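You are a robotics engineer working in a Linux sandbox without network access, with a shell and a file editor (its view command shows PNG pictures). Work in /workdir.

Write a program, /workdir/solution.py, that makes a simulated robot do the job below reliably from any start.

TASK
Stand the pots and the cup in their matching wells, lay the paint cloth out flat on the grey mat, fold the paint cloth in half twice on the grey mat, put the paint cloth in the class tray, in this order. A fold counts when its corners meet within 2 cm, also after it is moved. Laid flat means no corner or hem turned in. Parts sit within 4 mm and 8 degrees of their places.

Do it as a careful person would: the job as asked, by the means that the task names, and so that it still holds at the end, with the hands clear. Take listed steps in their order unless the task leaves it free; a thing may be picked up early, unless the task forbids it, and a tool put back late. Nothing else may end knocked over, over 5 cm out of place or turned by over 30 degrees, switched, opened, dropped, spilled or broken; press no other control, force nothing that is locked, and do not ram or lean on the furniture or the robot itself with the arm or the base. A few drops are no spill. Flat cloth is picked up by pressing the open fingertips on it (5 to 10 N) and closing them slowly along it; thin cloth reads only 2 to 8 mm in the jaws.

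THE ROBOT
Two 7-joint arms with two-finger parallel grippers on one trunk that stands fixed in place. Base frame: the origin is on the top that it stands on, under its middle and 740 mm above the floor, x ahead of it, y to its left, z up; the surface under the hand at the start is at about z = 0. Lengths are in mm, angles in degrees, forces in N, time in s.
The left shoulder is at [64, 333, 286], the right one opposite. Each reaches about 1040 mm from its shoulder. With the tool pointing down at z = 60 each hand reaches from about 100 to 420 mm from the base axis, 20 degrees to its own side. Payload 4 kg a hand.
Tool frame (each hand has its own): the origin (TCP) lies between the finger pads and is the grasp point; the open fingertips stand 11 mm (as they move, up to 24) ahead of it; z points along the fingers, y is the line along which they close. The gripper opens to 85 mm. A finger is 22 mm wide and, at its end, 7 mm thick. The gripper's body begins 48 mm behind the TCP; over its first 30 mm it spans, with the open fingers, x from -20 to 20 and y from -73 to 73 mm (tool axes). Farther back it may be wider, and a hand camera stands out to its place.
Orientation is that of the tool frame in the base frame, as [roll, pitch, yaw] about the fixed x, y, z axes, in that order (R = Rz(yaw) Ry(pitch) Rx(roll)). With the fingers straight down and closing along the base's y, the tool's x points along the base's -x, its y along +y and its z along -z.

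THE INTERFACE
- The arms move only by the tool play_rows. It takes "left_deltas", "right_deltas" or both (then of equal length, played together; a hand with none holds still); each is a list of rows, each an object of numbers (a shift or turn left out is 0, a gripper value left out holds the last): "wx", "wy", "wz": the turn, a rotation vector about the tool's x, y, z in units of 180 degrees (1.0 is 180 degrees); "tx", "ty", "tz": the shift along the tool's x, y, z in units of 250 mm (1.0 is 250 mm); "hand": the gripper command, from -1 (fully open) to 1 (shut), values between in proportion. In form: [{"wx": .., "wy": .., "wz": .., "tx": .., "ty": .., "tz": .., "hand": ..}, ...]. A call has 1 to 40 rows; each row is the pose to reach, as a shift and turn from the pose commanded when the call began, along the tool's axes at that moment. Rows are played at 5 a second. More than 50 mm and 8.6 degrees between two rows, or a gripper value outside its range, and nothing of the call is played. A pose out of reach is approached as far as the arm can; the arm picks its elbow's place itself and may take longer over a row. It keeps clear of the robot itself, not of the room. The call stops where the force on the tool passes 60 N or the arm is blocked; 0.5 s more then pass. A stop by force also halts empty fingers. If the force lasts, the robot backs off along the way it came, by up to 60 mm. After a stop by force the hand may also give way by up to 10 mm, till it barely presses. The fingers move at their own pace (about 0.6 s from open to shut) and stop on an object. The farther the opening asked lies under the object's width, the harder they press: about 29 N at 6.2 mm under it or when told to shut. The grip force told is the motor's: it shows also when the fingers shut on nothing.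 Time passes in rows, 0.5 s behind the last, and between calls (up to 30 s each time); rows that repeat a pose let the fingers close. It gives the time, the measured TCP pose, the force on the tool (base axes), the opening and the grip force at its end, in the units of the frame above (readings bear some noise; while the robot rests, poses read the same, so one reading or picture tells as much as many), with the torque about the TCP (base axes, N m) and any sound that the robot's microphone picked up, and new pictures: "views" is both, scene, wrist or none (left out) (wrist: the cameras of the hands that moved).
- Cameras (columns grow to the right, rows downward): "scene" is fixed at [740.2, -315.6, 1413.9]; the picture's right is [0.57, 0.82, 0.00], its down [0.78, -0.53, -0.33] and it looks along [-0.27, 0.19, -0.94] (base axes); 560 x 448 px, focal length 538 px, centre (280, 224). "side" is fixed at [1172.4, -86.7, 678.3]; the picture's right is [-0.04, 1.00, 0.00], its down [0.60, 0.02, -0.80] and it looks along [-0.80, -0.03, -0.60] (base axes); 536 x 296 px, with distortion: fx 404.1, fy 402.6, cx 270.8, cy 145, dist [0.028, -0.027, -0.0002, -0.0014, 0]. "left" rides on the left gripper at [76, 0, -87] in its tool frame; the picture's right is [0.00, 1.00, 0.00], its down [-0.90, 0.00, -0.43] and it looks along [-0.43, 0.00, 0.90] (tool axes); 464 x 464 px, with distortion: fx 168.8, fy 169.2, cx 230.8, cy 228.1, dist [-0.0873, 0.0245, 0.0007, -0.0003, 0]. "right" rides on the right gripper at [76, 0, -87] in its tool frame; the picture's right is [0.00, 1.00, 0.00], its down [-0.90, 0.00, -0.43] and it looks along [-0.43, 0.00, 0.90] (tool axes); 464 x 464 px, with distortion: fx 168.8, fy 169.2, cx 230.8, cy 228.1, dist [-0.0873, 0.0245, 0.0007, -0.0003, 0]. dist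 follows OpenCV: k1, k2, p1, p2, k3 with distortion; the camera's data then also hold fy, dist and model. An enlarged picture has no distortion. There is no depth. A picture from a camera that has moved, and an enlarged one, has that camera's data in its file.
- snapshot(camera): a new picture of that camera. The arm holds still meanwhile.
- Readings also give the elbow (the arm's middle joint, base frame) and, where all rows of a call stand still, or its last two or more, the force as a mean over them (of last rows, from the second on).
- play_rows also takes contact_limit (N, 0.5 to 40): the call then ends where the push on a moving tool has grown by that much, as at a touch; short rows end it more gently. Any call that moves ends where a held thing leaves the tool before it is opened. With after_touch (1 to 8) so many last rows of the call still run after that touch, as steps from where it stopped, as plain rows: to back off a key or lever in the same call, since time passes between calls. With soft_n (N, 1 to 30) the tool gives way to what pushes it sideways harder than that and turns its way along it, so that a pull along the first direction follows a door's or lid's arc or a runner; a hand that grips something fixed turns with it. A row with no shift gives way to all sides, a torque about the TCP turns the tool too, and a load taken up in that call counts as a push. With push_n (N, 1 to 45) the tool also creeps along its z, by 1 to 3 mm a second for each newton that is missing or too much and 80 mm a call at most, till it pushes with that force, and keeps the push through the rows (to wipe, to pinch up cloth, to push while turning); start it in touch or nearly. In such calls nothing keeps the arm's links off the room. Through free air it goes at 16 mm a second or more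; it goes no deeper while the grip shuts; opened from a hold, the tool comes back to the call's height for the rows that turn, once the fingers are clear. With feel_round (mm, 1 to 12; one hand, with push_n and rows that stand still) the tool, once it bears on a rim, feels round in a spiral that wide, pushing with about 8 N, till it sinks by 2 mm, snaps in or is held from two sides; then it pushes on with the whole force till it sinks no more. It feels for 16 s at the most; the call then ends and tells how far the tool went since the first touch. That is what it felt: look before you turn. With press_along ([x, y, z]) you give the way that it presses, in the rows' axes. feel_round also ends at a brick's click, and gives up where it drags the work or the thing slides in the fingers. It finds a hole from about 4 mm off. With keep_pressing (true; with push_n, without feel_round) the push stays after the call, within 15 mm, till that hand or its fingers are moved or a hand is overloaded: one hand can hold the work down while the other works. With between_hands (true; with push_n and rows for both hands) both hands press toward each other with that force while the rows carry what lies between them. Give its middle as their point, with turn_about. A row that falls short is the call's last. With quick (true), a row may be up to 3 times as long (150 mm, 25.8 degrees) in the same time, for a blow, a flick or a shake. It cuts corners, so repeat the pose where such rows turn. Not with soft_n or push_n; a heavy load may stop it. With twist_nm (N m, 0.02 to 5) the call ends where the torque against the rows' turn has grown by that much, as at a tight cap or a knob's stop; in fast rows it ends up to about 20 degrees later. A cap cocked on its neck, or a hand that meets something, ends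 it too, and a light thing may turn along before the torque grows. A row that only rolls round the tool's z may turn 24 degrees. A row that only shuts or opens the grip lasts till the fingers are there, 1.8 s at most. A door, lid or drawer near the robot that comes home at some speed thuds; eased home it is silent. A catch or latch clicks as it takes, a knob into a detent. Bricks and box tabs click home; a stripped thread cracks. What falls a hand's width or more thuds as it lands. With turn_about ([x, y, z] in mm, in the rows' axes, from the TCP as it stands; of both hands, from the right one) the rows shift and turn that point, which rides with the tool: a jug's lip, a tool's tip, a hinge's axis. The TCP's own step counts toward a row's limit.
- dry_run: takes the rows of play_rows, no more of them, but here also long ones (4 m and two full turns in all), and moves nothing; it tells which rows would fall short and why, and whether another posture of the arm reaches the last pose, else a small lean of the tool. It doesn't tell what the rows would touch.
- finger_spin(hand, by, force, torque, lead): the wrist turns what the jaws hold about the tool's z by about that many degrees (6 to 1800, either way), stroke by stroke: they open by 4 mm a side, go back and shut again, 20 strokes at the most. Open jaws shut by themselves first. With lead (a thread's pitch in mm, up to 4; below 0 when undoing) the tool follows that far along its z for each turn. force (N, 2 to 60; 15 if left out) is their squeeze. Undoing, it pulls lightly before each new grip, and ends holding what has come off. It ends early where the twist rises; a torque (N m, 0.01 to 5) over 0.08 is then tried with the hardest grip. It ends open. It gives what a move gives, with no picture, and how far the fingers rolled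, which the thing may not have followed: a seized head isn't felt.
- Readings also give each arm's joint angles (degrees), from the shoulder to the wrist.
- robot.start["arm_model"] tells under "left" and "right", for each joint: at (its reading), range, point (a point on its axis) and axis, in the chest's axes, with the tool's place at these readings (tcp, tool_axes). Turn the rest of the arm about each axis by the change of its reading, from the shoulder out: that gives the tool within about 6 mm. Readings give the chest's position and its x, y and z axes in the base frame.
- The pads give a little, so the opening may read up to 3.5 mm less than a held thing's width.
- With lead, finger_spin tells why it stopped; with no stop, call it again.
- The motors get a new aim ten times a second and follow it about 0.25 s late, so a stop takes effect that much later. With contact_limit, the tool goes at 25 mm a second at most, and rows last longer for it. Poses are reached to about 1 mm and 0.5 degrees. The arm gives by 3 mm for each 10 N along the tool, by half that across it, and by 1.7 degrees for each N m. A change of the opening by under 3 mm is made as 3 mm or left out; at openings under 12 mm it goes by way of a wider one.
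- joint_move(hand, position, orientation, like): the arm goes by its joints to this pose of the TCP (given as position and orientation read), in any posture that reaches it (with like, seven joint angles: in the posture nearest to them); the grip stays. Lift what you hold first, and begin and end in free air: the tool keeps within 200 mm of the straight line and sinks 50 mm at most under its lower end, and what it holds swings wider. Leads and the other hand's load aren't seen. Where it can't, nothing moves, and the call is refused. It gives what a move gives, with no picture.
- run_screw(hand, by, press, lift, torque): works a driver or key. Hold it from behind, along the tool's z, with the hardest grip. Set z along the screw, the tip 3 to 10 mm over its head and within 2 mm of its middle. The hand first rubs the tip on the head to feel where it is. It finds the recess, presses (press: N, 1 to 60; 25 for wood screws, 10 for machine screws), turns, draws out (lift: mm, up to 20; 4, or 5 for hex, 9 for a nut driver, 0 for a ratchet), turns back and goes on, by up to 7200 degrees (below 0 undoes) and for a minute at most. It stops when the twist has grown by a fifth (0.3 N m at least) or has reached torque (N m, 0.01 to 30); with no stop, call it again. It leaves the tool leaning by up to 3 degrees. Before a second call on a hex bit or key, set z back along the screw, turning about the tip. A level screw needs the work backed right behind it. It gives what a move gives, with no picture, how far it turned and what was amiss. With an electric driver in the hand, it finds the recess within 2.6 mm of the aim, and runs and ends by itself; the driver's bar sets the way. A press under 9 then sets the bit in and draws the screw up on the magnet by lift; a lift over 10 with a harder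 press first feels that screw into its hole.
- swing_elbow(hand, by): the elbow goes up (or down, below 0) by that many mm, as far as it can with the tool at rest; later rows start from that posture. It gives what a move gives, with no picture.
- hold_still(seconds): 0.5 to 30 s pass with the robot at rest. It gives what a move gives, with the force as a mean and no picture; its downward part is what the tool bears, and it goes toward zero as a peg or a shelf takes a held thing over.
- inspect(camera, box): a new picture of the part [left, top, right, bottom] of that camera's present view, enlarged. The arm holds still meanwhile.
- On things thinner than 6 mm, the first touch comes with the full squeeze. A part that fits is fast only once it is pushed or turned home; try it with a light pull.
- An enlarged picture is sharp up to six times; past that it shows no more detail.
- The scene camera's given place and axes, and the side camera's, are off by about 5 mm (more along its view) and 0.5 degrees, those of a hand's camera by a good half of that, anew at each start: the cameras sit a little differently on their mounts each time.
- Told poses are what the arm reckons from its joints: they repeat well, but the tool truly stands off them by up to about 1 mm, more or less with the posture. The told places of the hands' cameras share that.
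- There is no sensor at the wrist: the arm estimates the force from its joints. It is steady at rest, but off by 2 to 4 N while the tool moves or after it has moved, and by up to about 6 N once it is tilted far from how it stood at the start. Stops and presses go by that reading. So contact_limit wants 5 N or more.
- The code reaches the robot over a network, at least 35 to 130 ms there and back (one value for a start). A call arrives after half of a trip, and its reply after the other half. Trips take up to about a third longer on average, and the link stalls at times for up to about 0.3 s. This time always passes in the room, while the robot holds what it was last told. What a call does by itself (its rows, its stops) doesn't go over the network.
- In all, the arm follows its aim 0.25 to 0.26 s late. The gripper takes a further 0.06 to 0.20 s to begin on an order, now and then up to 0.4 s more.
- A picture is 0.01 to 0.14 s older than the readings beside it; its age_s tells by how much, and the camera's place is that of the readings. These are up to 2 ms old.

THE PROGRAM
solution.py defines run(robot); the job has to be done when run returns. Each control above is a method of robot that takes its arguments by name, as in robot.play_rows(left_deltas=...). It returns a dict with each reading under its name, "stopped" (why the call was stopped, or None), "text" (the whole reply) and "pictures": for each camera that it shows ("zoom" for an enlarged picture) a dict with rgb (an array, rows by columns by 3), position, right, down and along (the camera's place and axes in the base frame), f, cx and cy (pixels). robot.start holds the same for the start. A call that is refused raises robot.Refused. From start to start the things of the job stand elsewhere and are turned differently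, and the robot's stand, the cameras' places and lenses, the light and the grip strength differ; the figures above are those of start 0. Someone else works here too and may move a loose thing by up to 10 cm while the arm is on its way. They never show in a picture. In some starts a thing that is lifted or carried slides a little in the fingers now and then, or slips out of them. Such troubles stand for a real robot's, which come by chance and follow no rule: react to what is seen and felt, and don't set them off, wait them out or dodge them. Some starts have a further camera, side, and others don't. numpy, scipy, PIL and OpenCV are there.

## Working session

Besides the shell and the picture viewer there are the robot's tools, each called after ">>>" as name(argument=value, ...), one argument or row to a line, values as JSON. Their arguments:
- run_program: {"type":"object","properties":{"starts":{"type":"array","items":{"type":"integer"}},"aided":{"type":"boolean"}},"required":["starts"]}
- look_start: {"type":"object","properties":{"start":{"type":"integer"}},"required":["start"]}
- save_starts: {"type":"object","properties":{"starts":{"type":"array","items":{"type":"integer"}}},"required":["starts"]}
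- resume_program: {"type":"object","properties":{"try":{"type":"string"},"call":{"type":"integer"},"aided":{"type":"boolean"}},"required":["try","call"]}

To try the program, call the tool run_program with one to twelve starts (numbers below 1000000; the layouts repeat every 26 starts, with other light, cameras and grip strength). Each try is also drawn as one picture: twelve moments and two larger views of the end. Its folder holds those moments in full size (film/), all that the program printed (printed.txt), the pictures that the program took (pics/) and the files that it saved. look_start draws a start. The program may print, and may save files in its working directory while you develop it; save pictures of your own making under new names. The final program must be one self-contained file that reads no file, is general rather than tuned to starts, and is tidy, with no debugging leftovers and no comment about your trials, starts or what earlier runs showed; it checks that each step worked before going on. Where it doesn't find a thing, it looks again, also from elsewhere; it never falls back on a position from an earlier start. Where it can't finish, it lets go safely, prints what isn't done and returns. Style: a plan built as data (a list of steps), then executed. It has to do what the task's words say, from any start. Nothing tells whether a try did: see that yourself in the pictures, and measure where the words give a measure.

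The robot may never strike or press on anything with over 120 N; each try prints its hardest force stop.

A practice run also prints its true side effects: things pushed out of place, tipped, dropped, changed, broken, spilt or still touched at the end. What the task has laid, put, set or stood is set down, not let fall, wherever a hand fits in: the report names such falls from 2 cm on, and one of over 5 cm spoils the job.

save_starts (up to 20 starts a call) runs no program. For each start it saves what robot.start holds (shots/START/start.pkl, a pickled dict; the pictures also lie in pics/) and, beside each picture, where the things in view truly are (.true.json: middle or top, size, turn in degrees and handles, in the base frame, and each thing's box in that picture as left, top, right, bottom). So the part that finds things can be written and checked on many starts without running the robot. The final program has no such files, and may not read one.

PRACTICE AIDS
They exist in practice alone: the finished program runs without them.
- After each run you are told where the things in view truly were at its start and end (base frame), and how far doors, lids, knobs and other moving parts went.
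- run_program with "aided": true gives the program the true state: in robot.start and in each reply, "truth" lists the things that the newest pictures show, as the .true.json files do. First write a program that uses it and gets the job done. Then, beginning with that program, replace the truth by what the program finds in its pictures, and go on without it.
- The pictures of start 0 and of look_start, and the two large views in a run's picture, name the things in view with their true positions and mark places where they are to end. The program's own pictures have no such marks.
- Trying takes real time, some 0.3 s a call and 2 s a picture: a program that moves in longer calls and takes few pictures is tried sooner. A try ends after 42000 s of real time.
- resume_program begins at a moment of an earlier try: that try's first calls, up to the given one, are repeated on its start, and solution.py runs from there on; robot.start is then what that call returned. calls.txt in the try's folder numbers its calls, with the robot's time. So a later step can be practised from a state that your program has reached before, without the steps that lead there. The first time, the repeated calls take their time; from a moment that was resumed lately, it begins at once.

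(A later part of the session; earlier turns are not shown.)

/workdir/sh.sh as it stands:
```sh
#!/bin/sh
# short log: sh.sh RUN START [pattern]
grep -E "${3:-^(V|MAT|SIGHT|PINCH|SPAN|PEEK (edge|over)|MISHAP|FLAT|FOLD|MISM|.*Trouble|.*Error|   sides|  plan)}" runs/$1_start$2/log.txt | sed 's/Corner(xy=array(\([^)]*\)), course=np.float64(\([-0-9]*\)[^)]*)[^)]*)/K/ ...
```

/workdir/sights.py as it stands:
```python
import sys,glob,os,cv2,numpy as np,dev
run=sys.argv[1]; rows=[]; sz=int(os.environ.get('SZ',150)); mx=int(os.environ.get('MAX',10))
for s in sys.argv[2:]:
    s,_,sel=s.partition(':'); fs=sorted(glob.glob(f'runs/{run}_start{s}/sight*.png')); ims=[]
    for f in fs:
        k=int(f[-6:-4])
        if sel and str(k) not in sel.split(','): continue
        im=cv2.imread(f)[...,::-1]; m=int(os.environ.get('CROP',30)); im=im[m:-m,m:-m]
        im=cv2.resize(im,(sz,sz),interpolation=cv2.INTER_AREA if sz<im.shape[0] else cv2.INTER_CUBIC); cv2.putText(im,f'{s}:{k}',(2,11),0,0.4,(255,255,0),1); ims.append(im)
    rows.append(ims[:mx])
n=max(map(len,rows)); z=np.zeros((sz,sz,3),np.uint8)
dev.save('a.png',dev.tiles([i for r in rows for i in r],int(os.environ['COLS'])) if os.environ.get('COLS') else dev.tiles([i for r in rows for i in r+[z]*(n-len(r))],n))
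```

>>> run_program(
  starts=[0,2,3,5,8,9,10,12,13,22,23,25],
  aided=true,
)

```text
start 0: the program ran to its end; ended at 264 s after 94 calls; force stops 0; side effects: none; picture: runs/026_start0/film.png
truly, at the start (base frame, mm): white class paint pot middle [245.0, -245.0, 22.0], turned -40.0 degrees; yellow class paint pot middle [120.0, -74.0, 22.0], turned -73.0 degrees; red class paint pot middle [442.0, -197.0, 22.0], turned -99.0 degrees; blue class paint pot middle [374.0, -181.0, 22.0], turned -54.0 degrees; black class paint pot middle [283.0, -163.0, 22.0], turned -77.0 degrees; green rinsing cup middle [539.0, -170.0, 30.0], turned -109.0 degrees; paint cloth middle [259.0, -411.0, 21.0], its own corners [[284.0, -421.0, 1.0], [195.0, -478.0, 1.0], [350.0, -474.0, 1.0], [284.0, -260.0, 2.0]], 28% lying open; grey mat top [410.0, 120.0, 0.0], turned -90.0 degrees; class tray top [522.0, -362.0, 6.0], turned -90.0 degrees; class tray middle [495.0, -362.0, 10.0], turned -90.0 degrees
truly, at the end (base frame, mm): white class paint pot middle [245.0, -245.0, 22.0], turned -40.0 degrees; yellow class paint pot middle [120.0, -74.0, 22.0], turned -73.0 degrees; red class paint pot middle [442.0, -197.0, 22.0], turned -99.0 degrees; blue class paint pot middle [374.0, -181.0, 22.0], turned -54.0 degrees; black class paint pot middle [283.0, -163.0, 22.0], turned -77.0 degrees; green rinsing cup middle [539.0, -170.0, 30.0], turned -109.0 degrees; paint cloth middle [531.0, 62.0, 8.0], its own corners [[339.0, 90.0, 1.0], [640.0, 155.0, 4.0], [739.0, 84.0, -38.0], [508.0, 94.0, 7.0]], 38% lying open; grey mat top [410.0, 120.0, 0.0], turned -90.0 degrees; class tray top [522.0, -362.0, 6.0], turned -90.0 degrees; class tray middle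 [495.0, -362.0, 10.0], turned -90.0 degrees; teal t-shirt middle [274.0, 513.0, 31.0], its own corners (two of the hem, then the upper outer ends) [[197.0, 506.0, 1.0], [269.0, 516.0, 1.0], [325.0, 412.0, 1.0], [220.0, 588.0, 1.0]], the middle of its top edge [359.0, 489.0, 5.0], 20% lying open

start 2: the program ran to its end; ended at 273 s after 85 calls; force stops 0; side effects: none; picture: runs/026_start2/film.png
truly, at the start (base frame, mm): white class paint pot middle [363.0, -70.0, 22.0], turned -87.0 degrees; yellow class paint pot middle [197.0, -161.0, 22.0], turned -43.0 degrees; red class paint pot middle [608.0, -68.0, 22.0], turned -25.0 degrees; blue class paint pot middle [234.0, -65.0, 22.0], turned -83.0 degrees; black class paint pot middle [296.0, -84.0, 22.0], turned -132.0 degrees; green rinsing cup middle [521.0, -66.0, 30.0], turned -178.0 degrees; paint cloth middle [229.0, -322.0, 22.0], its own corners [[240.0, -328.0, 1.0], [128.0, -376.0, 2.0], [305.0, -412.0, 1.0], [307.0, -189.0, 1.0]], 29% lying open; grey mat top [410.0, 220.0, 0.0], turned -90.0 degrees; class tray top [522.0, -262.0, 6.0], turned -90.0 degrees; class tray middle [495.0, -262.0, 10.0], turned -90.0 degrees
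truly, at the end (base frame, mm): white class paint pot middle [363.0, -70.0, 22.0], turned -87.0 degrees; yellow class paint pot middle [197.0, -161.0, 22.0], turned -43.0 degrees; red class paint pot middle [608.0, -68.0, 22.0], turned -25.0 degrees; blue class paint pot middle [234.0, -65.0, 22.0], turned -83.0 degrees; black class paint pot middle [296.0, -84.0, 22.0], turned -132.0 degrees; green rinsing cup middle [521.0, -66.0, 30.0], turned -178.0 degrees; paint cloth middle [541.0, 173.0, 4.0], its own corners [[468.0, 186.0, 7.0], [723.0, 159.0, -23.0], [728.0, 184.0, -31.0], [429.0, 113.0, 2.0]], 45% lying open; grey mat top [410.0, 220.0, 0.0], turned -90.0 degrees; class tray top [522.0, -262.0, 6.0], turned -90.0 degrees; teal t-shirt middle [275.0, 613.0, 31.0], its own corners (two of the hem, then the upper outer ends) [[197.0, 606.0, 1.0], [269.0, 616.0, 1.0], [325.0, 512.0, 1.0], [221.0, 688.0, 1.0]], the middle of its top edge [359.0, 589.0, 5.0], 20% lying open; folded teal t-shirt middle [531.0, 605.0, 31.0], turned -89.0 degrees; folded teal t-shirt middle [530.0, 597.0, 10.0], turned -91.0 degrees

start 3: the program ran to its end; ended at 252 s after 94 calls; force stops 0; side effects: none; picture: runs/026_start3/film.png
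truly, at the start (base frame, mm): white class paint pot middle [342.0, -130.0, 22.0], turned -105.0 degrees; yellow class paint pot middle [73.0, -154.0, 22.0], turned -101.0 degrees; red class paint pot middle [458.0, -115.0, 22.0], turned -161.0 degrees; blue class paint pot middle [124.0, -137.0, 22.0], turned 76.0 degrees; black class paint pot middle [286.0, -152.0, 22.0], turned -176.0 degrees; green rinsing cup middle [217.0, -177.0, 30.0], turned 157.0 degrees; paint cloth middle [261.0, -328.0, 20.0], its own corners [[278.0, -332.0, 2.0], [193.0, -413.0, 1.0], [354.0, -360.0, 1.0], [282.0, -171.0, 1.0]], 29% lying open; grey mat top [410.0, 170.0, 0.0], turned -90.0 degrees; class tray top [522.0, -312.0, 6.0], turned -90.0 degrees; class tray middle [495.0, -312.0, 10.0], turned -90.0 degrees
truly, at the end (base frame, mm): white class paint pot middle [342.0, -130.0, 22.0], turned -105.0 degrees; yellow class paint pot middle [73.0, -154.0, 22.0], turned -101.0 degrees; red class paint pot middle [458.0, -115.0, 22.0], turned -161.0 degrees; blue class paint pot middle [124.0, -137.0, 22.0], turned 76.0 degrees; black class paint pot middle [286.0, -152.0, 22.0], turned -176.0 degrees; green rinsing cup middle [217.0, -177.0, 30.0], turned 157.0 degrees; paint cloth middle [517.0, 142.0, 12.0], its own corners [[638.0, 53.0, 1.0], [355.0, 122.0, 9.0], [359.0, 111.0, 4.0], [687.0, 129.0, 3.0]], 32% lying open; grey mat top [410.0, 170.0, 0.0], turned -90.0 degrees; class tray top [522.0, -312.0, 6.0], turned -90.0 degrees; teal t-shirt middle [275.0, 563.0, 31.0], its own corners (two of the hem, then the upper outer ends) [[197.0, 556.0, 1.0], [269.0, 566.0, 1.0], [325.0, 462.0, 1.0], [221.0, 638.0, 1.0]], the middle of its top edge [359.0, 539.0, 5.0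], 20% lying open; folded teal t-shirt middle [531.0, 555.0, 31.0], turned -89.0 degrees; folded teal t-shirt middle [530.0, 547.0, 10.0], turned -91.0 degrees

start 5: the program ran to its end; ended at 288 s after 90 calls; force stops 0; side effects: paint cloth is still touched; picture: runs/026_start5/film.png
truly, at the start (base frame, mm): white class paint pot middle [204.0, -192.0, 22.0], turned 88.0 degrees; yellow class paint pot middle [373.0, -123.0, 22.0], turned 57.0 degrees; red class paint pot middle [487.0, -133.0, 22.0], turned -114.0 degrees; blue class paint pot middle [69.0, -111.0, 22.0], turned 149.0 degrees; black class paint pot middle [287.0, -138.0, 22.0], turned -106.0 degrees; green rinsing cup middle [651.0, -127.0, 30.0], turned -101.0 degrees; paint cloth middle [243.0, -375.0, 22.0], its own corners [[257.0, -385.0, 1.0], [166.0, -437.0, 1.0], [328.0, -409.0, 1.0], [273.0, -213.0, 2.0]], 29% lying open; grey mat top [410.0, 170.0, 0.0], turned -90.0 degrees; class tray top [522.0, -312.0, 6.0], turned -90.0 degrees; class tray middle [495.0, -312.0, 10.0], turned -90.0 degrees
truly, at the end (base frame, mm): white class paint pot middle [204.0, -192.0, 22.0], turned 88.0 degrees; yellow class paint pot middle [373.0, -123.0, 22.0], turned 57.0 degrees; red class paint pot middle [487.0, -133.0, 22.0], turned -114.0 degrees; blue class paint pot middle [69.0, -111.0, 22.0], turned 149.0 degrees; black class paint pot middle [287.0, -138.0, 22.0], turned -106.0 degrees; green rinsing cup middle [651.0, -127.0, 30.0], turned -101.0 degrees; paint cloth middle [738.0, 311.0, -139.0], its own corners [[758.0, 390.0, -314.0], [796.0, 308.0, -50.0], [765.0, 310.0, -25.0], [682.0, 355.0, -333.0]], 11% lying open; grey mat top [410.0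, 170.0, 0.0], turned -90.0 degrees; class tray top [522.0, -312.0, 6.0], turned -90.0 degrees; folded teal t-shirt middle [530.0, 547.0, 10.0], turned -91.0 degrees; folded teal t-shirt middle [531.0, 555.0, 31.0], turned -89.0 degrees; class tray middle [495.0, -312.0, 10.0], turned -90.0 degrees

start 8: the program ran to its end; ended at 283 s after 95 calls; force stops 0; side effects: none; picture: runs/026_start8/film.png
truly, at the start (base frame, mm): white class paint pot middle [358.0, -126.0, 22.0], turned -65.0 degrees; yellow class paint pot middle [181.0, -221.0, 22.0], turned -147.0 degrees; red class paint pot middle [432.0, -144.0, 22.0], turned -127.0 degrees; blue class paint pot middle [281.0, -115.0, 22.0], turned 45.0 degrees; black class paint pot middle [583.0, -137.0, 22.0], turned 12.0 degrees; green rinsing cup middle [520.0, -132.0, 30.0], turned -80.0 degrees; paint cloth middle [249.0, -365.0, 23.0], its own corners [[258.0, -368.0, 1.0], [164.0, -434.0, 4.0], [336.0, -397.0, 1.0], [287.0, -205.0, 1.0]], 27% lying open; grey mat top [410.0, 170.0, 0.0], turned -90.0 degrees; class tray top [522.0, -312.0, 6.0], turned -90.0 degrees; class tray middle [495.0, -312.0, 10.0], turned -90.0 degrees
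truly, at the end (base frame, mm): white class paint pot middle [358.0, -126.0, 22.0], turned -65.0 degrees; yellow class paint pot middle [181.0, -221.0, 22.0], turned -147.0 degrees; red class paint pot middle [432.0, -144.0, 22.0], turned -127.0 degrees; blue class paint pot middle [281.0, -115.0, 22.0], turned 45.0 degrees; black class paint pot middle [583.0, -137.0, 22.0], turned 12.0 degrees; green rinsing cup middle [520.0, -132.0, 30.0], turned -80.0 degrees; paint cloth middle [534.0, 111.0, 8.0], its own corners [[710.0, 136.0, 7.0], [339.0, 121.0, 31.0], [418.0, 159.0, 1.0], [728.0, 138.0, -37.0]], 36% lying open; grey mat top [410.0, 170.0, 0.0], turned -90.0 degrees; class tray top [522.0, -312.0, 6.0], turned -90.0 degrees; class tray middle [495.0, -312.0, 10.0], turned -90.0 degrees; teal t-shirt middle [275.0, 563.0, 31.0], its own corners (two of the hem, then the upper outer ends) [[197.0, 556.0, 1.0], [269.0, 566.0, 1.0], [325.0, 462.0, 1.0], [221.0, 638.0, 1.0]], the middle of its top edge [359.0, 539.0, 5.0], 20% lying open

start 9: the program ran to its end; ended at 290 s after 96 calls; force stops 0; side effects: none; picture: runs/026_start9/film.png
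truly, at the start (base frame, mm): white class paint pot middle [310.0, -127.0, 22.0], turned -57.0 degrees; yellow class paint pot middle [156.0, -267.0, 22.0], turned -111.0 degrees; red class paint pot middle [145.0, 9.0, 22.0], turned -158.0 degrees; blue class paint pot middle [82.0, -86.0, 22.0], turned -102.0 degrees; black class paint pot middle [247.0, -118.0, 22.0], turned -139.0 degrees; green rinsing cup middle [426.0, -130.0, 30.0], turned -177.0 degrees; paint cloth middle [253.0, -362.0, 23.0], its own corners [[279.0, -360.0, 1.0], [191.0, -430.0, 1.0], [328.0, -426.0, 13.0], [289.0, -217.0, 1.0]], 27% lying open; grey mat top [410.0, 170.0, 0.0], turned -90.0 degrees; class tray top [522.0, -312.0, 6.0], turned -90.0 degrees; class tray middle [495.0, -312.0, 10.0], turned -90.0 degrees
truly, at the end (base frame, mm): white class paint pot middle [310.0, -127.0, 22.0], turned -57.0 degrees; yellow class paint pot middle [156.0, -267.0, 22.0], turned -111.0 degrees; red class paint pot middle [145.0, 9.0, 22.0], turned -158.0 degrees; blue class paint pot middle [82.0, -86.0, 22.0], turned -102.0 degrees; black class paint pot middle [247.0, -118.0, 22.0], turned -139.0 degrees; green rinsing cup middle [426.0, -130.0, 30.0], turned -177.0 degrees; paint cloth middle [495.0, 164.0, 7.0], its own corners [[685.0, 126.0, 6.0], [349.0, 112.0, 13.0], [291.0, 151.0, 6.0], [650.0, 104.0, 1.0]], 30% lying open; grey mat top [410.0, 170.0, 0.0], turned -90.0 degrees; class tray top [522.0, -312.0, 6.0], turned -90.0 degrees; teal t-shirt middle [274.0, 563.0, 31.0], its own corners (two of the hem, then the upper outer ends) [[197.0, 556.0, 1.0], [269.0, 566.0, 1.0], [325.0, 462.0, 1.0], [220.0, 638.0, 1.0]], the middle of its top edge [359.0, 539.0, 5.0],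 20% lying open; folded teal t-shirt middle [531.0, 555.0, 31.0], turned -89.0 degrees; folded teal t-shirt middle [530.0, 547.0, 10.0], turned -91.0 degrees

start 10: the program ran to its end; ended at 288 s after 103 calls; force stops 0; side effects: none; picture: runs/026_start10/film.png
truly, at the start (base frame, mm): white class paint pot middle [305.0, -75.0, 22.0], turned -164.0 degrees; yellow class paint pot middle [88.0, -228.0, 22.0], turned 54.0 degrees; red class paint pot middle [368.0, -106.0, 22.0], turned -90.0 degrees; blue class paint pot middle [160.0, -71.0, 22.0], turned -90.0 degrees; black class paint pot middle [67.0, -90.0, 22.0], turned 82.0 degrees; green rinsing cup middle [496.0, -70.0, 30.0], turned -102.0 degrees; paint cloth middle [210.0, -327.0, 22.0], its own corners [[234.0, -326.0, 1.0], [135.0, -421.0, 1.0], [302.0, -382.0, 1.0], [250.0, -173.0, 2.0]], 30% lying open; grey mat top [360.0, 220.0, 0.0], turned -90.0 degrees; class tray top [472.0, -262.0, 6.0], turned -90.0 degrees; class tray middle [445.0, -262.0, 10.0], turned -90.0 degrees
truly, at the end (base frame, mm): white class paint pot middle [305.0, -75.0, 22.0], turned -164.0 degrees; yellow class paint pot middle [88.0, -228.0, 22.0], turned 54.0 degrees; red class paint pot middle [368.0, -106.0, 22.0], turned -90.0 degrees; blue class paint pot middle [160.0, -71.0, 22.0], turned -90.0 degrees; black class paint pot middle [67.0, -90.0, 22.0], turned 82.0 degrees; green rinsing cup middle [496.0, -70.0, 30.0], turned -102.0 degrees; paint cloth middle [479.0, 171.0, 7.0], its own corners [[381.0, 253.0, 3.0], [667.0, 204.0, -1.0], [673.0, 102.0, -3.0], [394.0, 93.0, 1.0]], 45% lying open; grey mat top [360.0, 220.0, 0.0], turned -90.0 degrees; class tray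 top [472.0, -262.0, 6.0], turned -90.0 degrees; folded teal t-shirt middle [481.0, 605.0, 31.0], turned -89.0 degrees; folded teal t-shirt middle [480.0, 597.0, 10.0], turned -91.0 degrees; teal t-shirt middle [224.0, 613.0, 31.0], its own corners (two of the hem, then the upper outer ends) [[147.0, 606.0, 1.0], [219.0, 616.0, 1.0], [275.0, 512.0, 1.0], [170.0, 688.0, 1.0]], the middle of its top edge [309.0, 589.0, 5.0], 20% lying open

start 12: the program ran to its end; ended at 247 s after 92 calls; force stops 0; side effects: none; picture: runs/026_start12/film.png
truly, at the start (base frame, mm): white class paint pot middle [406.0, -148.0, 22.0], turned -89.0 degrees; yellow class paint pot middle [183.0, -264.0, 22.0], turned -12.0 degrees; red class paint pot middle [466.0, -110.0, 22.0], turned -59.0 degrees; blue class paint pot middle [95.0, -57.0, 22.0], turned -180.0 degrees; black class paint pot middle [175.0, -114.0, 22.0], turned 29.0 degrees; green rinsing cup middle [630.0, -115.0, 30.0], turned 100.0 degrees; paint cloth middle [250.0, -387.0, 23.0], its own corners [[271.0, -391.0, 1.0], [174.0, -449.0, 1.0], [324.0, -468.0, 1.0], [300.0, -241.0, 1.0]], 27% lying open; grey mat top [410.0, 170.0, 0.0], turned -90.0 degrees; class tray top [522.0, -312.0, 6.0], turned -90.0 degrees; class tray middle [495.0, -312.0, 10.0], turned -90.0 degrees
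truly, at the end (base frame, mm): white class paint pot middle [406.0, -148.0, 22.0], turned -89.0 degrees; yellow class paint pot middle [183.0, -264.0, 22.0], turned -12.0 degrees; red class paint pot middle [466.0, -110.0, 22.0], turned -59.0 degrees; blue class paint pot middle [95.0, -57.0, 22.0], turned -180.0 degrees; black class paint pot middle [175.0, -114.0, 22.0], turned 29.0 degrees; green rinsing cup middle [630.0, -115.0, 30.0], turned 100.0 degrees; paint cloth middle [490.0, 177.0, 10.0], its own corners [[675.0, 137.0, 1.0], [385.0, 152.0, 3.0], [347.0, 111.0, 1.0], [622.0, 87.0, 10.0]], 39% lying open; grey mat top [410.0, 170.0, 0.0], turned -90.0 degrees; class tray top [522.0, -312.0, 6.0], turned -90.0 degrees; teal t-shirt middle [275.0, 563.0, 31.0], its own corners (two of the hem, then the upper outer ends) [[197.0, 556.0, 1.0], [269.0, 566.0, 1.0], [325.0, 462.0, 1.0], [221.0, 638.0, 1.0]], the middle of its top edge [359.0, 539.0, 5.0], 20% lying open; folded teal t-shirt middle [531.0, 555.0, 31.0], turned -89.0 degrees; folded teal t-shirt middle [530.0, 547.0, 10.0], turned -91.0 degrees

start 13: the program ran to its end; ended at 284 s after 89 calls; force stops 0; side effects: paint cloth is still touched; picture: runs/026_start13/film.png
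truly, at the start (base frame, mm): white class paint pot middle [305.0, -159.0, 22.0], turned -113.0 degrees; yellow class paint pot middle [204.0, -222.0, 22.0], turned -140.0 degrees; red class paint pot middle [371.0, -145.0, 22.0], turned -104.0 degrees; blue class paint pot middle [84.0, 64.0, 22.0], turned -81.0 degrees; black class paint pot middle [90.0, -58.0, 22.0], turned -130.0 degrees; green rinsing cup middle [543.0, -123.0, 30.0], turned 70.0 degrees; paint cloth middle [273.0, -345.0, 19.0], its own corners [[287.0, -344.0, 1.0], [193.0, -434.0, 4.0], [363.0, -382.0, 1.0], [282.0, -192.0, 1.0]], 28% lying open; grey mat top [410.0, 170.0, 0.0], turned -90.0 degrees; class tray top [522.0, -312.0, 6.0], turned -90.0 degrees; class tray middle [495.0, -312.0, 10.0], turned -90.0 degrees
truly, at the end (base frame, mm): white class paint pot middle [305.0, -159.0, 22.0], turned -113.0 degrees; yellow class paint pot middle [204.0, -222.0, 22.0], turned -140.0 degrees; red class paint pot middle [371.0, -145.0, 22.0], turned -104.0 degrees; blue class paint pot middle [84.0, 64.0, 22.0], turned -81.0 degrees; black class paint pot middle [90.0, -58.0, 22.0], turned -130.0 degrees; green rinsing cup middle [543.0, -123.0, 30.0], turned 70.0 degrees; paint cloth middle [439.0, 21.0, 38.0], its own corners [[641.0, 73.0, 1.0], [390.0, -77.0, 20.0], [270.0, -9.0, 147.0], [576.0, 10.0, 1.0]], 38% lying open; grey mat top [410.0, 170.0, 0.0], turned -90.0 degrees; class tray top [522.0, -312.0, 6.0], turned -90.0 degrees; teal t-shirt middle [274.0, 563.0, 31.0], its own corners (two of the hem, then the upper outer ends) [[197.0, 556.0, 1.0], [269.0, 566.0, 1.0], [325.0, 462.0, 1.0], [220.0, 638.0, 1.0]], the middle of its top edge [359.0, 539.0, 5.0], 20% lying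 open; folded teal t-shirt middle [531.0, 555.0, 31.0], turned -89.0 degrees; folded teal t-shirt middle [530.0, 547.0, 10.0], turned -91.0 degrees; class tray middle [495.0, -312.0, 10.0], turned -90.0 degrees

start 22: the program ran to its end; ended at 273 s after 98 calls; force stops 0; side effects: none; picture: runs/026_start22/film.png
truly, at the start (base frame, mm): white class paint pot middle [277.0, -277.0, 22.0], turned -157.0 degrees; yellow class paint pot middle [139.0, -286.0, 22.0], turned 29.0 degrees; red class paint pot middle [361.0, -266.0, 22.0], turned -36.0 degrees; blue class paint pot middle [-9.0, -161.0, 22.0], turned -63.0 degrees; black class paint pot middle [589.0, -275.0, 22.0], turned -3.0 degrees; green rinsing cup middle [479.0, -290.0, 30.0], turned -130.0 degrees; paint cloth middle [208.0, -515.0, 21.0], its own corners [[230.0, -519.0, 1.0], [141.0, -590.0, 1.0], [275.0, -579.0, 1.0], [237.0, -365.0, 1.0]], 28% lying open; grey mat top [360.0, 20.0, 0.0], turned -90.0 degrees; class tray top [472.0, -462.0, 6.0], turned -90.0 degrees; class tray middle [445.0, -462.0, 10.0], turned -90.0 degrees
truly, at the end (base frame, mm): white class paint pot middle [277.0, -277.0, 22.0], turned -157.0 degrees; yellow class paint pot middle [139.0, -286.0, 22.0], turned 29.0 degrees; red class paint pot middle [361.0, -266.0, 22.0], turned -36.0 degrees; blue class paint pot middle [-9.0, -161.0, 22.0], turned -63.0 degrees; black class paint pot middle [589.0, -275.0, 22.0], turned -3.0 degrees; green rinsing cup middle [479.0, -290.0, 30.0], turned -130.0 degrees; paint cloth middle [502.0, -1.0, 6.0], its own corners [[343.0, 39.0, 1.0], [659.0, 8.0, 11.0], [679.0, 43.0, -54.0], [492.0, 35.0, 19.0]], 39% lying open; grey mat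 top [360.0, 20.0, 0.0], turned -90.0 degrees; class tray top [472.0, -462.0, 6.0], turned -90.0 degrees; class tray middle [445.0, -462.0, 10.0], turned -90.0 degrees; teal t-shirt middle [224.0, 413.0, 31.0], its own corners (two of the hem, then the upper outer ends) [[147.0, 406.0, 1.0], [219.0, 416.0, 1.0], [275.0, 312.0, 1.0], [170.0, 488.0, 1.0]], the middle of its top edge [309.0, 389.0, 5.0], 20% lying open; folded teal t-shirt middle [480.0, 397.0, 10.0], turned -91.0 degrees; folded teal t-shirt middle [481.0, 405.0, 31.0], turned -89.0 degrees

start 23: the program ran to its end; ended at 278 s after 89 calls; force stops 0; side effects: paint cloth is still touched; picture: runs/026_start23/film.png
truly, at the start (base frame, mm): white class paint pot middle [380.0, -257.0, 22.0], turned 97.0 degrees; yellow class paint pot middle [177.0, -342.0, 22.0], turned -142.0 degrees; red class paint pot middle [468.0, -256.0, 22.0], turned -100.0 degrees; blue class paint pot middle [56.0, -142.0, 22.0], turned 165.0 degrees; black class paint pot middle [236.0, -287.0, 22.0], turned 20.0 degrees; green rinsing cup middle [609.0, -220.0, 30.0], turned 96.0 degrees; paint cloth middle [268.0, -467.0, 24.0], its own corners [[279.0, -467.0, 1.0], [181.0, -535.0, 4.0], [360.0, -507.0, 1.0], [314.0, -317.0, 1.0]], 27% lying open; grey mat top [410.0, 70.0, 0.0], turned -90.0 degrees; class tray top [522.0, -412.0, 6.0], turned -90.0 degrees; class tray middle [495.0, -412.0, 10.0], turned -90.0 degrees
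truly, at the end (base frame, mm): white class paint pot middle [380.0, -257.0, 22.0], turned 97.0 degrees; yellow class paint pot middle [177.0, -342.0, 22.0], turned -142.0 degrees; red class paint pot middle [468.0, -256.0, 22.0], turned -100.0 degrees; blue class paint pot middle [56.0, -142.0, 22.0], turned 165.0 degrees; black class paint pot middle [236.0, -287.0, 22.0], turned 20.0 degrees; green rinsing cup middle [609.0, -220.0, 30.0], turned 96.0 degrees; paint cloth middle [416.0, 140.0, 58.0], its own corners [[314.0, 158.0, 122.0], [594.0, 126.0, 2.0], [572.0, 55.0, 3.0], [298.0, 157.0, 124.0]], 32% lying open; grey mat top [410.0, 70.0, 0.0], turned -90.0 degrees; class tray top [522.0, -412.0, 6.0], turned -90.0 degrees; class tray middle [495.0, -412.0, 10.0], turned -90.0 degrees; teal t-shirt middle [274.0, 463.0, 31.0], its own corners (two of the hem, then the upper outer ends) [[197.0, 456.0, 1.0], [269.0, 466.0, 1.0], [325.0, 362.0, 1.0], [220.0, 538.0, 1.0]], the middle of its top edge [359.0, 439.0, 5.0], 20% lying open; folded teal t-shirt middle [531.0, 455.0, 31.0], turned -89.0 degrees; folded teal t-shirt middle [530.0, 447.0, 10.0], turned -91.0 degrees

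start 25: the program ran to its end; ended at 280 s after 76 calls; force stops 0; side effects: paint cloth is still touched; picture: runs/026_start25/film.png
truly, at the start (base frame, mm): white class paint pot middle [21.0, -197.0, 22.0], turned 125.0 degrees; yellow class paint pot middle [68.0, -52.0, 22.0], turned 20.0 degrees; red class paint pot middle [557.0, -180.0, 22.0], turned 42.0 degrees; blue class paint pot middle [106.0, -170.0, 22.0], turned 109.0 degrees; black class paint pot middle [307.0, -207.0, 22.0], turned -84.0 degrees; green rinsing cup middle [382.0, -164.0, 30.0], turned 55.0 degrees; paint cloth middle [182.0, -384.0, 24.0], its own corners [[195.0, -380.0, 1.0], [97.0, -451.0, 3.0], [266.0, -420.0, 1.0], [229.0, -237.0, 1.0]], 26% lying open; grey mat top [360.0, 120.0, 0.0], turned -90.0 degrees; class tray top [472.0, -362.0, 6.0], turned -90.0 degrees; class tray middle [445.0, -362.0, 10.0], turned -90.0 degrees
truly, at the end (base frame, mm): white class paint pot middle [21.0, -197.0, 22.0], turned 125.0 degrees; yellow class paint pot middle [68.0, -52.0, 22.0], turned 20.0 degrees; red class paint pot middle [557.0, -180.0, 22.0], turned 42.0 degrees; blue class paint pot middle [106.0, -170.0, 22.0], turned 109.0 degrees; black class paint pot middle [307.0, -207.0, 22.0], turned -84.0 degrees; green rinsing cup middle [382.0, -164.0, 30.0], turned 55.0 degrees; paint cloth middle [278.0, 111.0, 110.0], its own corners [[295.0, 108.0, 13.0], [362.0, 159.0, 1.0], [310.0, 107.0, 8.0], [257.0, 124.0, 114.0]], 15% lying open; grey mat top [360.0, 120.0, 0.0], turned -90.0 degrees; class tray top [472.0, -362.0, 6.0], turned -90.0 degrees; class tray middle [445.0, -362.0, 10.0], turned -90.0 degrees; teal t-shirt middle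 [225.0, 513.0, 31.0], its own corners (two of the hem, then the upper outer ends) [[147.0, 506.0, 1.0], [219.0, 516.0, 1.0], [275.0, 412.0, 1.0], [171.0, 588.0, 1.0]], the middle of its top edge [309.0, 489.0, 5.0], 20% lying open
```

```bash
cd /workdir && SZ=150 MAX=10 python3 sights.py 026 0 2 3 5 8 9 10 12 13 22 23 25; for s in 0 2; do echo == $s; W=210 ./sh.sh 026 $s '^(SIGHT|PINCH|SPAN|MISHAP|FLAT|.*Error|PEEK)'; done
```

```text
== 0
SIGHT 1 right 33.9 ('[[284,-421,1],[195,-478,1],[350,-474,1],[284,-260,2]]',0.28) [(3,3,-1,0.61,1.0)]
PINCH 50.0 {'left': (3.3,6)}
SIGHT 2 right 66.3 ('[[472,119,20],[334,-174,3],[418,12,4],[469,224,99]]',0.48) [(1,5,-1,0.99,1.0)]
PINCH 50.0 {'right': (3.5,6)}
SPAN long or diagonal 435
PEEK hang None ('[[398,175,146],[399,-153,322],[399,-25,163],[404,311,317]]',0.2)
PEEK edge None ('[[552,179,1],[737,-150,-5],[591,-28,7],[744,306,-9]]',0.52)
SIGHT 3 left 98.3 ('[[682,-86,-334],[730,-152,-3],[699,-161,-206],[740,-88,-413]]',0.15) []
MISHAP the hands found no way to take the cloth
SIGHT 4 right 113.5 ('[[684,71,1],[356,61,1],[575,48,5],[722,76,-59]]',0.47) [(1,19,-1,0.9,1.0),(0,121,-1,0.88,1.0)]
PINCH 50.0 {'left': (6.8,11)}
SIGHT 5 right 146.4 ('[[459,70,1],[474,210,71],[422,157,19],[412,-48,3]]',0.22) []
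PINCH 50.0 {'right': (2.9,7)}
SPAN long or diagonal 338
PEEK hang None ('[[419,46,154],[403,242,291],[381,168,195],[402,-121,362]]',0.14)
PEEK edge None ('[[720,45,-183],[740,238,-37],[713,169,-138],[737,-116,34]]',0.14)
SIGHT 6 left 174.6 ('[[669,-136,-217],[705,-63,-389],[797,-85,-271],[737,-117,34]]',0.13) []
MISHAP the hands found no way to take the cloth
SIGHT 7 right 190.1 ('[[490,-23,1],[716,43,8],[612,76,2],[336,61,1]]',0.42) [(1,1,1,0.99,1.0),(0,4,1,0.94,1.0)]
PINCH 50.0 {'left': (4.0,5)}
SIGHT 8 right 222.9 ('[[470,219,104],[399,10,1],[399,-96,1],[454,157,1]]',0.25) []
PINCH 50.0 {'right': (7.9,9)}
SPAN long or diagonal 369
PEEK hang None ('[[401,274,322],[409,-77,206],[399,-144,357],[421,113,230]]',0.18)
PEEK edge None ('[[739,269,-6],[694,-75,1],[736,-140,28],[783,113,-89]]',0.28)
SIGHT 9 right 250.5 ('[[740,270,-5],[746,261,-321],[784,250,-393],[749,254,-172]]',0.09) []
MISHAP the hands found no way to take the cloth
== 2
SIGHT 1 right 37.0 ('[[240,-328,1],[128,-376,2],[305,-412,1],[307,-189,1]]',0.29) []
PINCH 50.0 {'left': (4.4,6)}
SIGHT 2 right 74.0 ('[[425,204,1],[571,208,1],[405,189,4],[269,186,134]]',0.31) [(1,5,-1,1.0,1.0)]
MISHAP the hands found no way to take the cloth
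SIGHT 3 right 97.9 ('[[499,163,1],[552,191,1],[496,213,16],[337,150,1]]',0.27) []
PINCH 50.0 {'left': (6.8,10)}
SIGHT 4 right 127.4 ('[[368,134,1],[494,267,1],[330,194,1],[263,176,152]]',0.24) [(1,3,-1,1.0,1.0)]
MISHAP the hands found no way to take the cloth
SIGHT 5 right 146.0 ('[[490,117,1],[599,209,1],[491,193,7],[331,135,1]]',0.3) []
PINCH 50.0 {'left': (8.0,15)}
SIGHT 6 right 177.7 ('[[390,210,1],[485,181,1],[352,217,37],[277,188,130]]',0.19) [(1,4,-1,0.99,1.0),(0,45,1,0.67,1.0)]
MISHAP the hands found no way to take the cloth
SIGHT 7 right 196.6 ('[[492,179,1],[611,168,1],[494,209,9],[352,166,1]]',0.29) [(1,7,-1,0.89,1.0)]
PINCH 50.0 {'left': (7.2,8)}
SIGHT 8 right 228.6 ('[[599,202,2],[277,205,133],[415,181,1],[680,181,17]]',0.32) [(0,81,1,0.92,1.0)]
PINCH 50.0 {'right': (3.2,3)}
SPAN long or diagonal 420
PEEK hang None ('[[404,19,253],[404,402,323],[391,324,138],[396,-44,212]]',0.14)
PEEK edge None ('[[758,20,-77],[748,399,-5],[541,322,1],[646,-54,1]]',0.67)
SIGHT 9 left 261.3 ('[[752,-51,-71],[723,29,-376],[751,41,-386],[682,-11,-103]]',0.12) []
MISHAP the hands found no way to take the cloth
```

View /workdir/v/a.png

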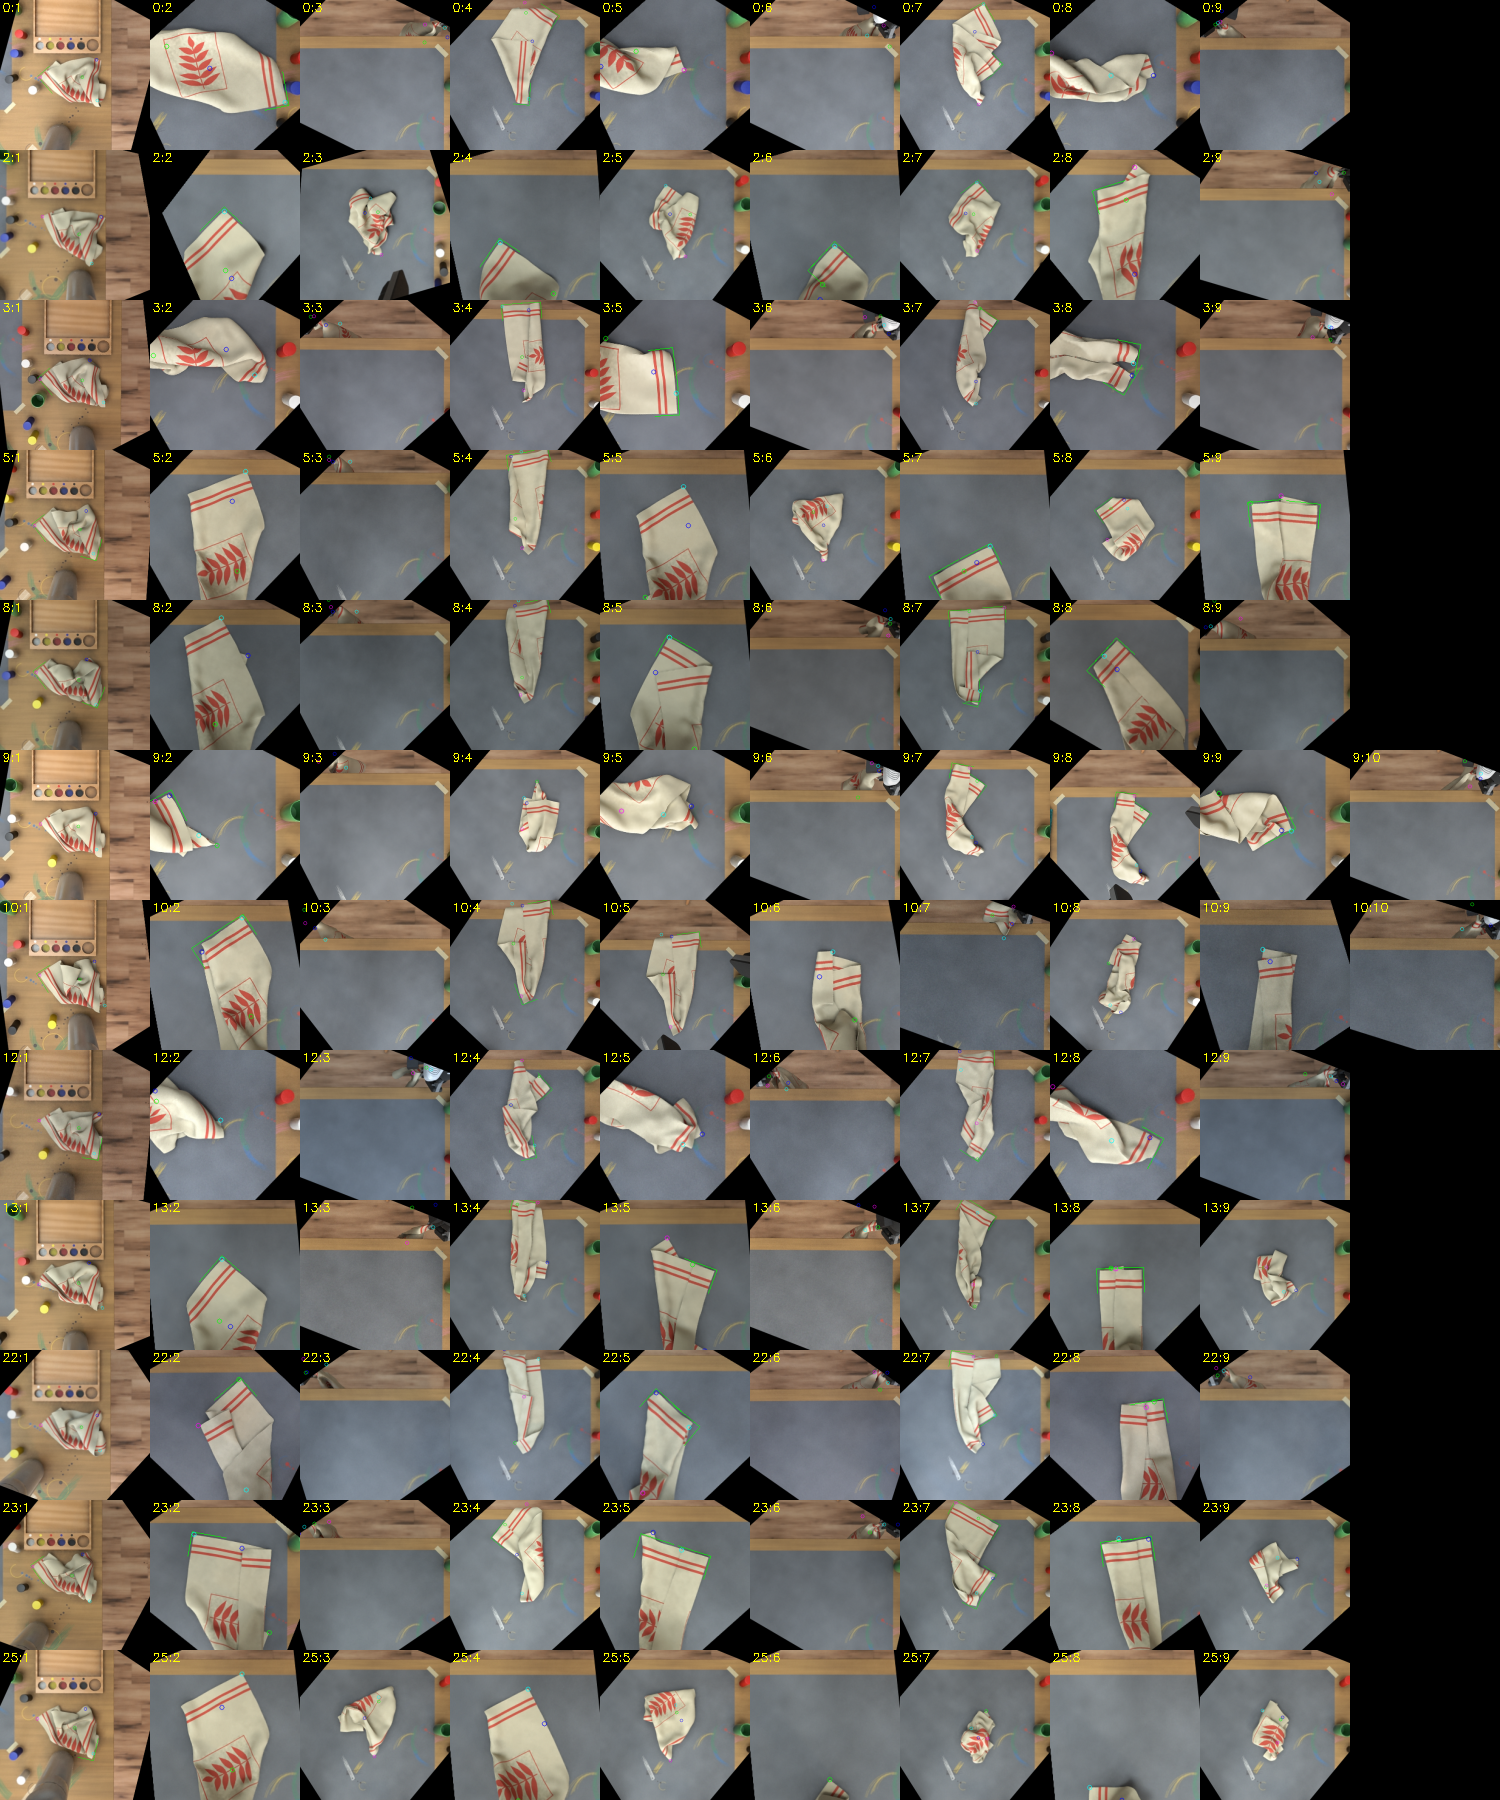

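```bash
cd /workdir; for s in 2 3 5 8 9 10 12 13 22 23 25; do echo == $s $(grep MAT runs/020_start$s/log.txt | grep -o 'edge=.*'); grep -E "^(SPAN (long|short)|PEEK (edge|over))" runs/020_start$s/log.txt | cut -c1-110; done | head -70; grep -A14 "^SIGHT 2" runs/026_start2/log.txt | cut -c1-230;  grep -A14 "^SIGHT 2" runs/026_start25/log.txt | cut -c1-230
```

```text
== 2 edge=np.float64(702.0))
SPAN long 366
PEEK edge None ('[[491,362,1],[529,-14,24],[728,-14,-5],[720,364,-6]]', 0.81)
PEEK over None ('[[493,362,1],[526,-15,24],[712,-15,-73],[704,367,-65]]', 0.76)
== 3 edge=np.float64(699.0))
SPAN long 395
PEEK edge None ('[[536,235,5],[728,-78,-24],[545,13,1],[744,336,2]]', 0.54)
PEEK over None ('[[723,121,-734],[640,-80,-737],[809,-3,-734],[694,342,-726]]', 0.48)
== 5 edge=np.float64(699.0))
SPAN long 375
PEEK edge None ('[[505,313,5],[524,-83,4],[755,-63,-9],[736,324,-5]]', 0.84)
PEEK over None ('[[511,312,5],[530,-84,4],[725,-58,-98],[694,321,-85]]', 0.71)
== 8 edge=np.float64(699.0))
SPAN long 380
PEEK edge None ('[[711,-45,16],[721,324,-4],[488,333,5],[504,-46,1]]', 0.87)
PEEK over None ('[[705,-64,-55],[711,313,-68],[497,333,6],[504,-46,1]]', 0.8)
SPAN long 394
PEEK edge None ('[[704,-65,-1],[725,304,-2],[504,337,7],[519,-43,1]]', 0.81)
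PEEK over None ('[[701,-60,-14],[710,299,-23],[504,336,7],[520,-43,1]]', 0.82)
SPAN long 373
PEEK edge None ('[[700,-76,1],[719,293,7],[504,325,7],[519,-55,1]]', 0.79)
PEEK over None ('[[700,-75,2],[716,292,-18],[504,325,7],[519,-55,1]]', 0.81)
== 9 edge=np.float64(699.0))
SPAN short 261
PEEK edge None ('[[399,-15,1],[722,-3,-10],[741,261,-16],[404,257,1]]', 0.86)
PEEK over None ('[[404,-14,1],[705,-5,-87],[721,256,-94],[410,257,1]]', 0.79)
== 10 edge=np.float64(651.0))
SPAN long 394
PEEK edge None ('[[663,-3,9],[669,386,-7],[455,308,5],[582,-33,1]]', 0.59)
PEEK over None ('[[755,92,-737],[711,320,-739],[713,99,-734],[621,-66,-739]]', 0.37)
== 12 edge=np.float64(699.0))
SPAN long 395
PEEK edge None ('[[757,238,8],[738,-85,10],[746,73,-80],[749,333,-5]]', 0.2)
PEEK over None ('[[855,335,-737],[826,-18,-739],[577,68,-739],[755,379,-737]]', 0.69)
== 13 edge=np.float64(699.0))
SPAN long 377
PEEK edge None ('[[742,-74,-21],[733,316,-6],[505,310,1],[539,-64,1]]', 0.83)
PEEK over None ('[[711,-63,-101],[701,315,-84],[510,309,1],[546,-66,1]]', 0.7)
SPAN long 378
PEEK edge None ('[[739,-70,-18],[735,320,-13],[504,309,1],[540,-67,1]]', 0.83)
PEEK over None ('[[716,-65,-100],[698,315,-84],[509,307,1],[547,-69,1]]', 0.72)
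SPAN long 370
PEEK edge None ('[[737,-67,-20],[741,313,-15],[522,325,1],[540,-53,1]]', 0.79)
PEEK over None ('[[718,-67,-101],[715,320,-103],[532,324,1],[549,-53,1]]', 0.69)
== 22 edge=np.float64(651.0))
SPAN long 375
PEEK edge None ('[[457,206,1],[454,-176,13],[676,-198,-1],[687,192,-12]]', 0.84)
PEEK over None ('[[461,207,1],[457,-177,13],[645,-193,-65],[654,186,-82]]', 0.76)
SPAN short 254
PEEK edge None ('[[636,135,2],[345,126,13],[332,-137,1],[642,-132,6]]', 0.87)
PEEK over None ('[[634,135,2],[345,126,13],[332,-137,1],[644,-132,4]]', 0.89)
== 23 edge=np.float64(699.0))
SPAN long 377
PEEK edge None ('[[503,210,1],[538,-165,1],[729,-172,-22],[738,218,-3]]', 0.84)
PEEK over None ('[[509,210,1],[549,-166,1],[702,-158,-104],[702,219,-84]]', 0.7)
SPAN long 373
PEEK edge None ('[[502,211,1],[538,-166,1],[731,-171,-23],[734,221,-6]]', 0.84)
PEEK over None ('[[509,210,1],[547,-167,1],[700,-163,-104],[705,218,-85]]', 0.7)
== 25 edge=np.float64(651.0))
SPAN long 378
PEEK edge None ('[[540,-158,1],[483,215,1],[695,274,1],[693,-72,-25]]', 0.74)
PEEK over None ('[[603,-179,-739],[645,117,-715],[721,252,-739],[611,-17,-726]]', 0.32)
SIGHT 2 right 74.0 ('[[425,204,1],[571,208,1],[405,189,4],[269,186,134]]', 0.31) [(1, 5, -1, 1.0, 1.0)]
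  plan 7 115 43 ({'right': Corner(xy=array([575.66137932, 207.18233324]), course=np.float64(-134.44345078929507), side=-1, score=0.9989119172096252, tip=1.0)}, 'long or diagonal') {'right': (226, [-4.0, -4.0])}
   dry: right hand would fall short: row 2, 3, 4, 5, 6, 7, 8, 9, 10, 11, 12, 13, 14 (row 2: joint 1 at its end (1 is at the shoulder); short by 173.0 mm and 5
  plan 7 290 232 ({'right': Corner(xy=array([572.22631021, 207.48357215]), course=-178.87085720109744, side=0, score=0.4251680092095047, tip=1.0)}, 'long or diagonal') {'right': (181, [-6.0, -0.0])}
   dry: right hand would fall short: row 2, 3, 4, 5, 6, 7, 8, 9, 10, 11, 12, 13, 14 (row 2: joint 1 at its end (1 is at the shoulder); short by 169.0 mm and 2
  plan 7 343 302 ({'right': Corner(xy=array([465.72631021, 108.48357215]), course=94.96696978589519, side=0, score=np.float32(0.18939973), tip=1.0)}, 'long or diagonal') {'right': (95, [1.0, -6.0])}
   dry: right hand would fall short: row 2, 3, 4, 5, 6, 7, 8, 9, 10, 11, 12, 13, 14, 15, 16 (row 2: joint 1 at its end (1 is at the shoulder); short by 64.0 m
  plan 7 1338 232 ({'right': Corner(xy=array([572.22631021, 207.48357215]), course=-178.87085720109744, side=0, score=0.4251680092095047, tip=1.0)}, 'long or diagonal') {'right': (361, [-6.0, -0.0])}
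  plan 7 1384 302 ({'right': Corner(xy=array([465.72631021, 108.48357215]), course=94.96696978589519, side=0, score=np.float32(0.18939973), tip=1.0)}, 'long or diagonal') {'right': (275, [1.0, -6.0])}
  plan 7 1441 307 ({'right': Corner(xy=array([468.72631021, 306.48357215]), course=-104.31308221570544, side=0, score=0.3123888676985498, tip=1.0)}, 'long or diagonal') {'right': (256, [-1.0, -6.0])}
  plan 7 1459 313 ({'right': Corner(xy=array([468.72631021, 306.48357215]), course=-104.31308221570544, side=0, score=0.3123888676985498, tip=1.0)}, 'long or diagonal') {'right': (76, [-1.0, -6.0])}
MISHAP the hands found no way to take the cloth
     . t=78.8 R584 r:[459.0,-469.7,329.6] F[-1,2,0] g85.2 q[110,-40,90,86,39,94,-88] 
     . t=83.8 R637 l:[360.1,175.1,39.4] F[-1,-1,1] g4.0 q[31,32,5,127,-7,21,-20] 
     . t=86.1 R654 l:[361.0,175.7,100.1] F[-1,-2,-1] g44.8 q[32,23,7,124,-5,33,-22] 
SIGHT 2 right 68.7 ('[[375,89,3],[612,64,1],[530,114,1],[218,98,136]]', 0.45) []
  plan 2 290 253 ({'right': Corner(xy=array([456.10007331,  62.85799373]), course=163.01914541611777, side=0, score=0.4493725527997252, tip=1.0)}, 'long or diagonal') {'right': (163, [11.0, -4.0])}
   dry: right hand would fall short: row 11, 12, 13, 14, 15 (row 11: joint 6, 7 at its end (1 is at the shoulder); short by 19.0 mm and 0.0 degrees; another p
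  plan 2 1336 253 ({'right': Corner(xy=array([456.10007331,  62.85799373]), course=163.01914541611777, side=0, score=0.4493725527997252, tip=1.0)}, 'long or diagonal') {'right': (343, [11.0, -4.0])}
MISHAP the hands found no way to take the cloth
     . t=75.1 R579 r:[459.9,-470.3,329.1] F[1,0,2] g85.0 q[-10,16,13,84,-4,81,-47] 
     . t=80.2 R633 l:[310.2,79.6,39.6] F[0,0,0] g2.3 q[56,34,15,124,-20,24,-25] 
     . t=82.3 R646 l:[310.6,79.3,100.2] F[1,0,-1] g44.9 q[60,25,21,121,-15,36,-30] 
     . t=88.0 R663 r:[349.3,19.9,421.7] F[0,0,3] g85.0 q[37,22,-24,60,9,100,-7] l:[400.4,539.2,330.3] F[0,0,-1] g84.6 q[-4,13,36,89,-8,80,70] right left
SIGHT 3 right 88.0 ('[[489,64,5],[505,64,1],[425,118,1],[280,81,1]]', 0.29) []
  plan 37 129 122 (Corner(xy=array([280. ,  83.5]), course=-4.165325582122169, side=0, score=np.float32(0.409039), tip=1.0), array([-1.0000000e+00,  1.2246468e-16])) {'left': (176, [-0.0, 0.0])}
   dry: every row is in reach
     . t=95.0 R682 r:[461.4,-469.7,329.0] F[1,0,0] g49.9 q[-11,16,11,84,-4,80,-47] l:[319.5,81.4,67.5] F[-1,1,0] g50.7 q[58,30,19,122,-18,31,-21] 
     . t=95.9 R687 l:[320.2,80.3,30.6] F[-1,1,0] g50.7 q[55,35,15,123,-21,24,-19] 
     . t=104.2 R768 l:[320.5,81.2,24.2] F[0,2,3] g3.1 q[54,36,14,123,-22,23,-18] 
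```

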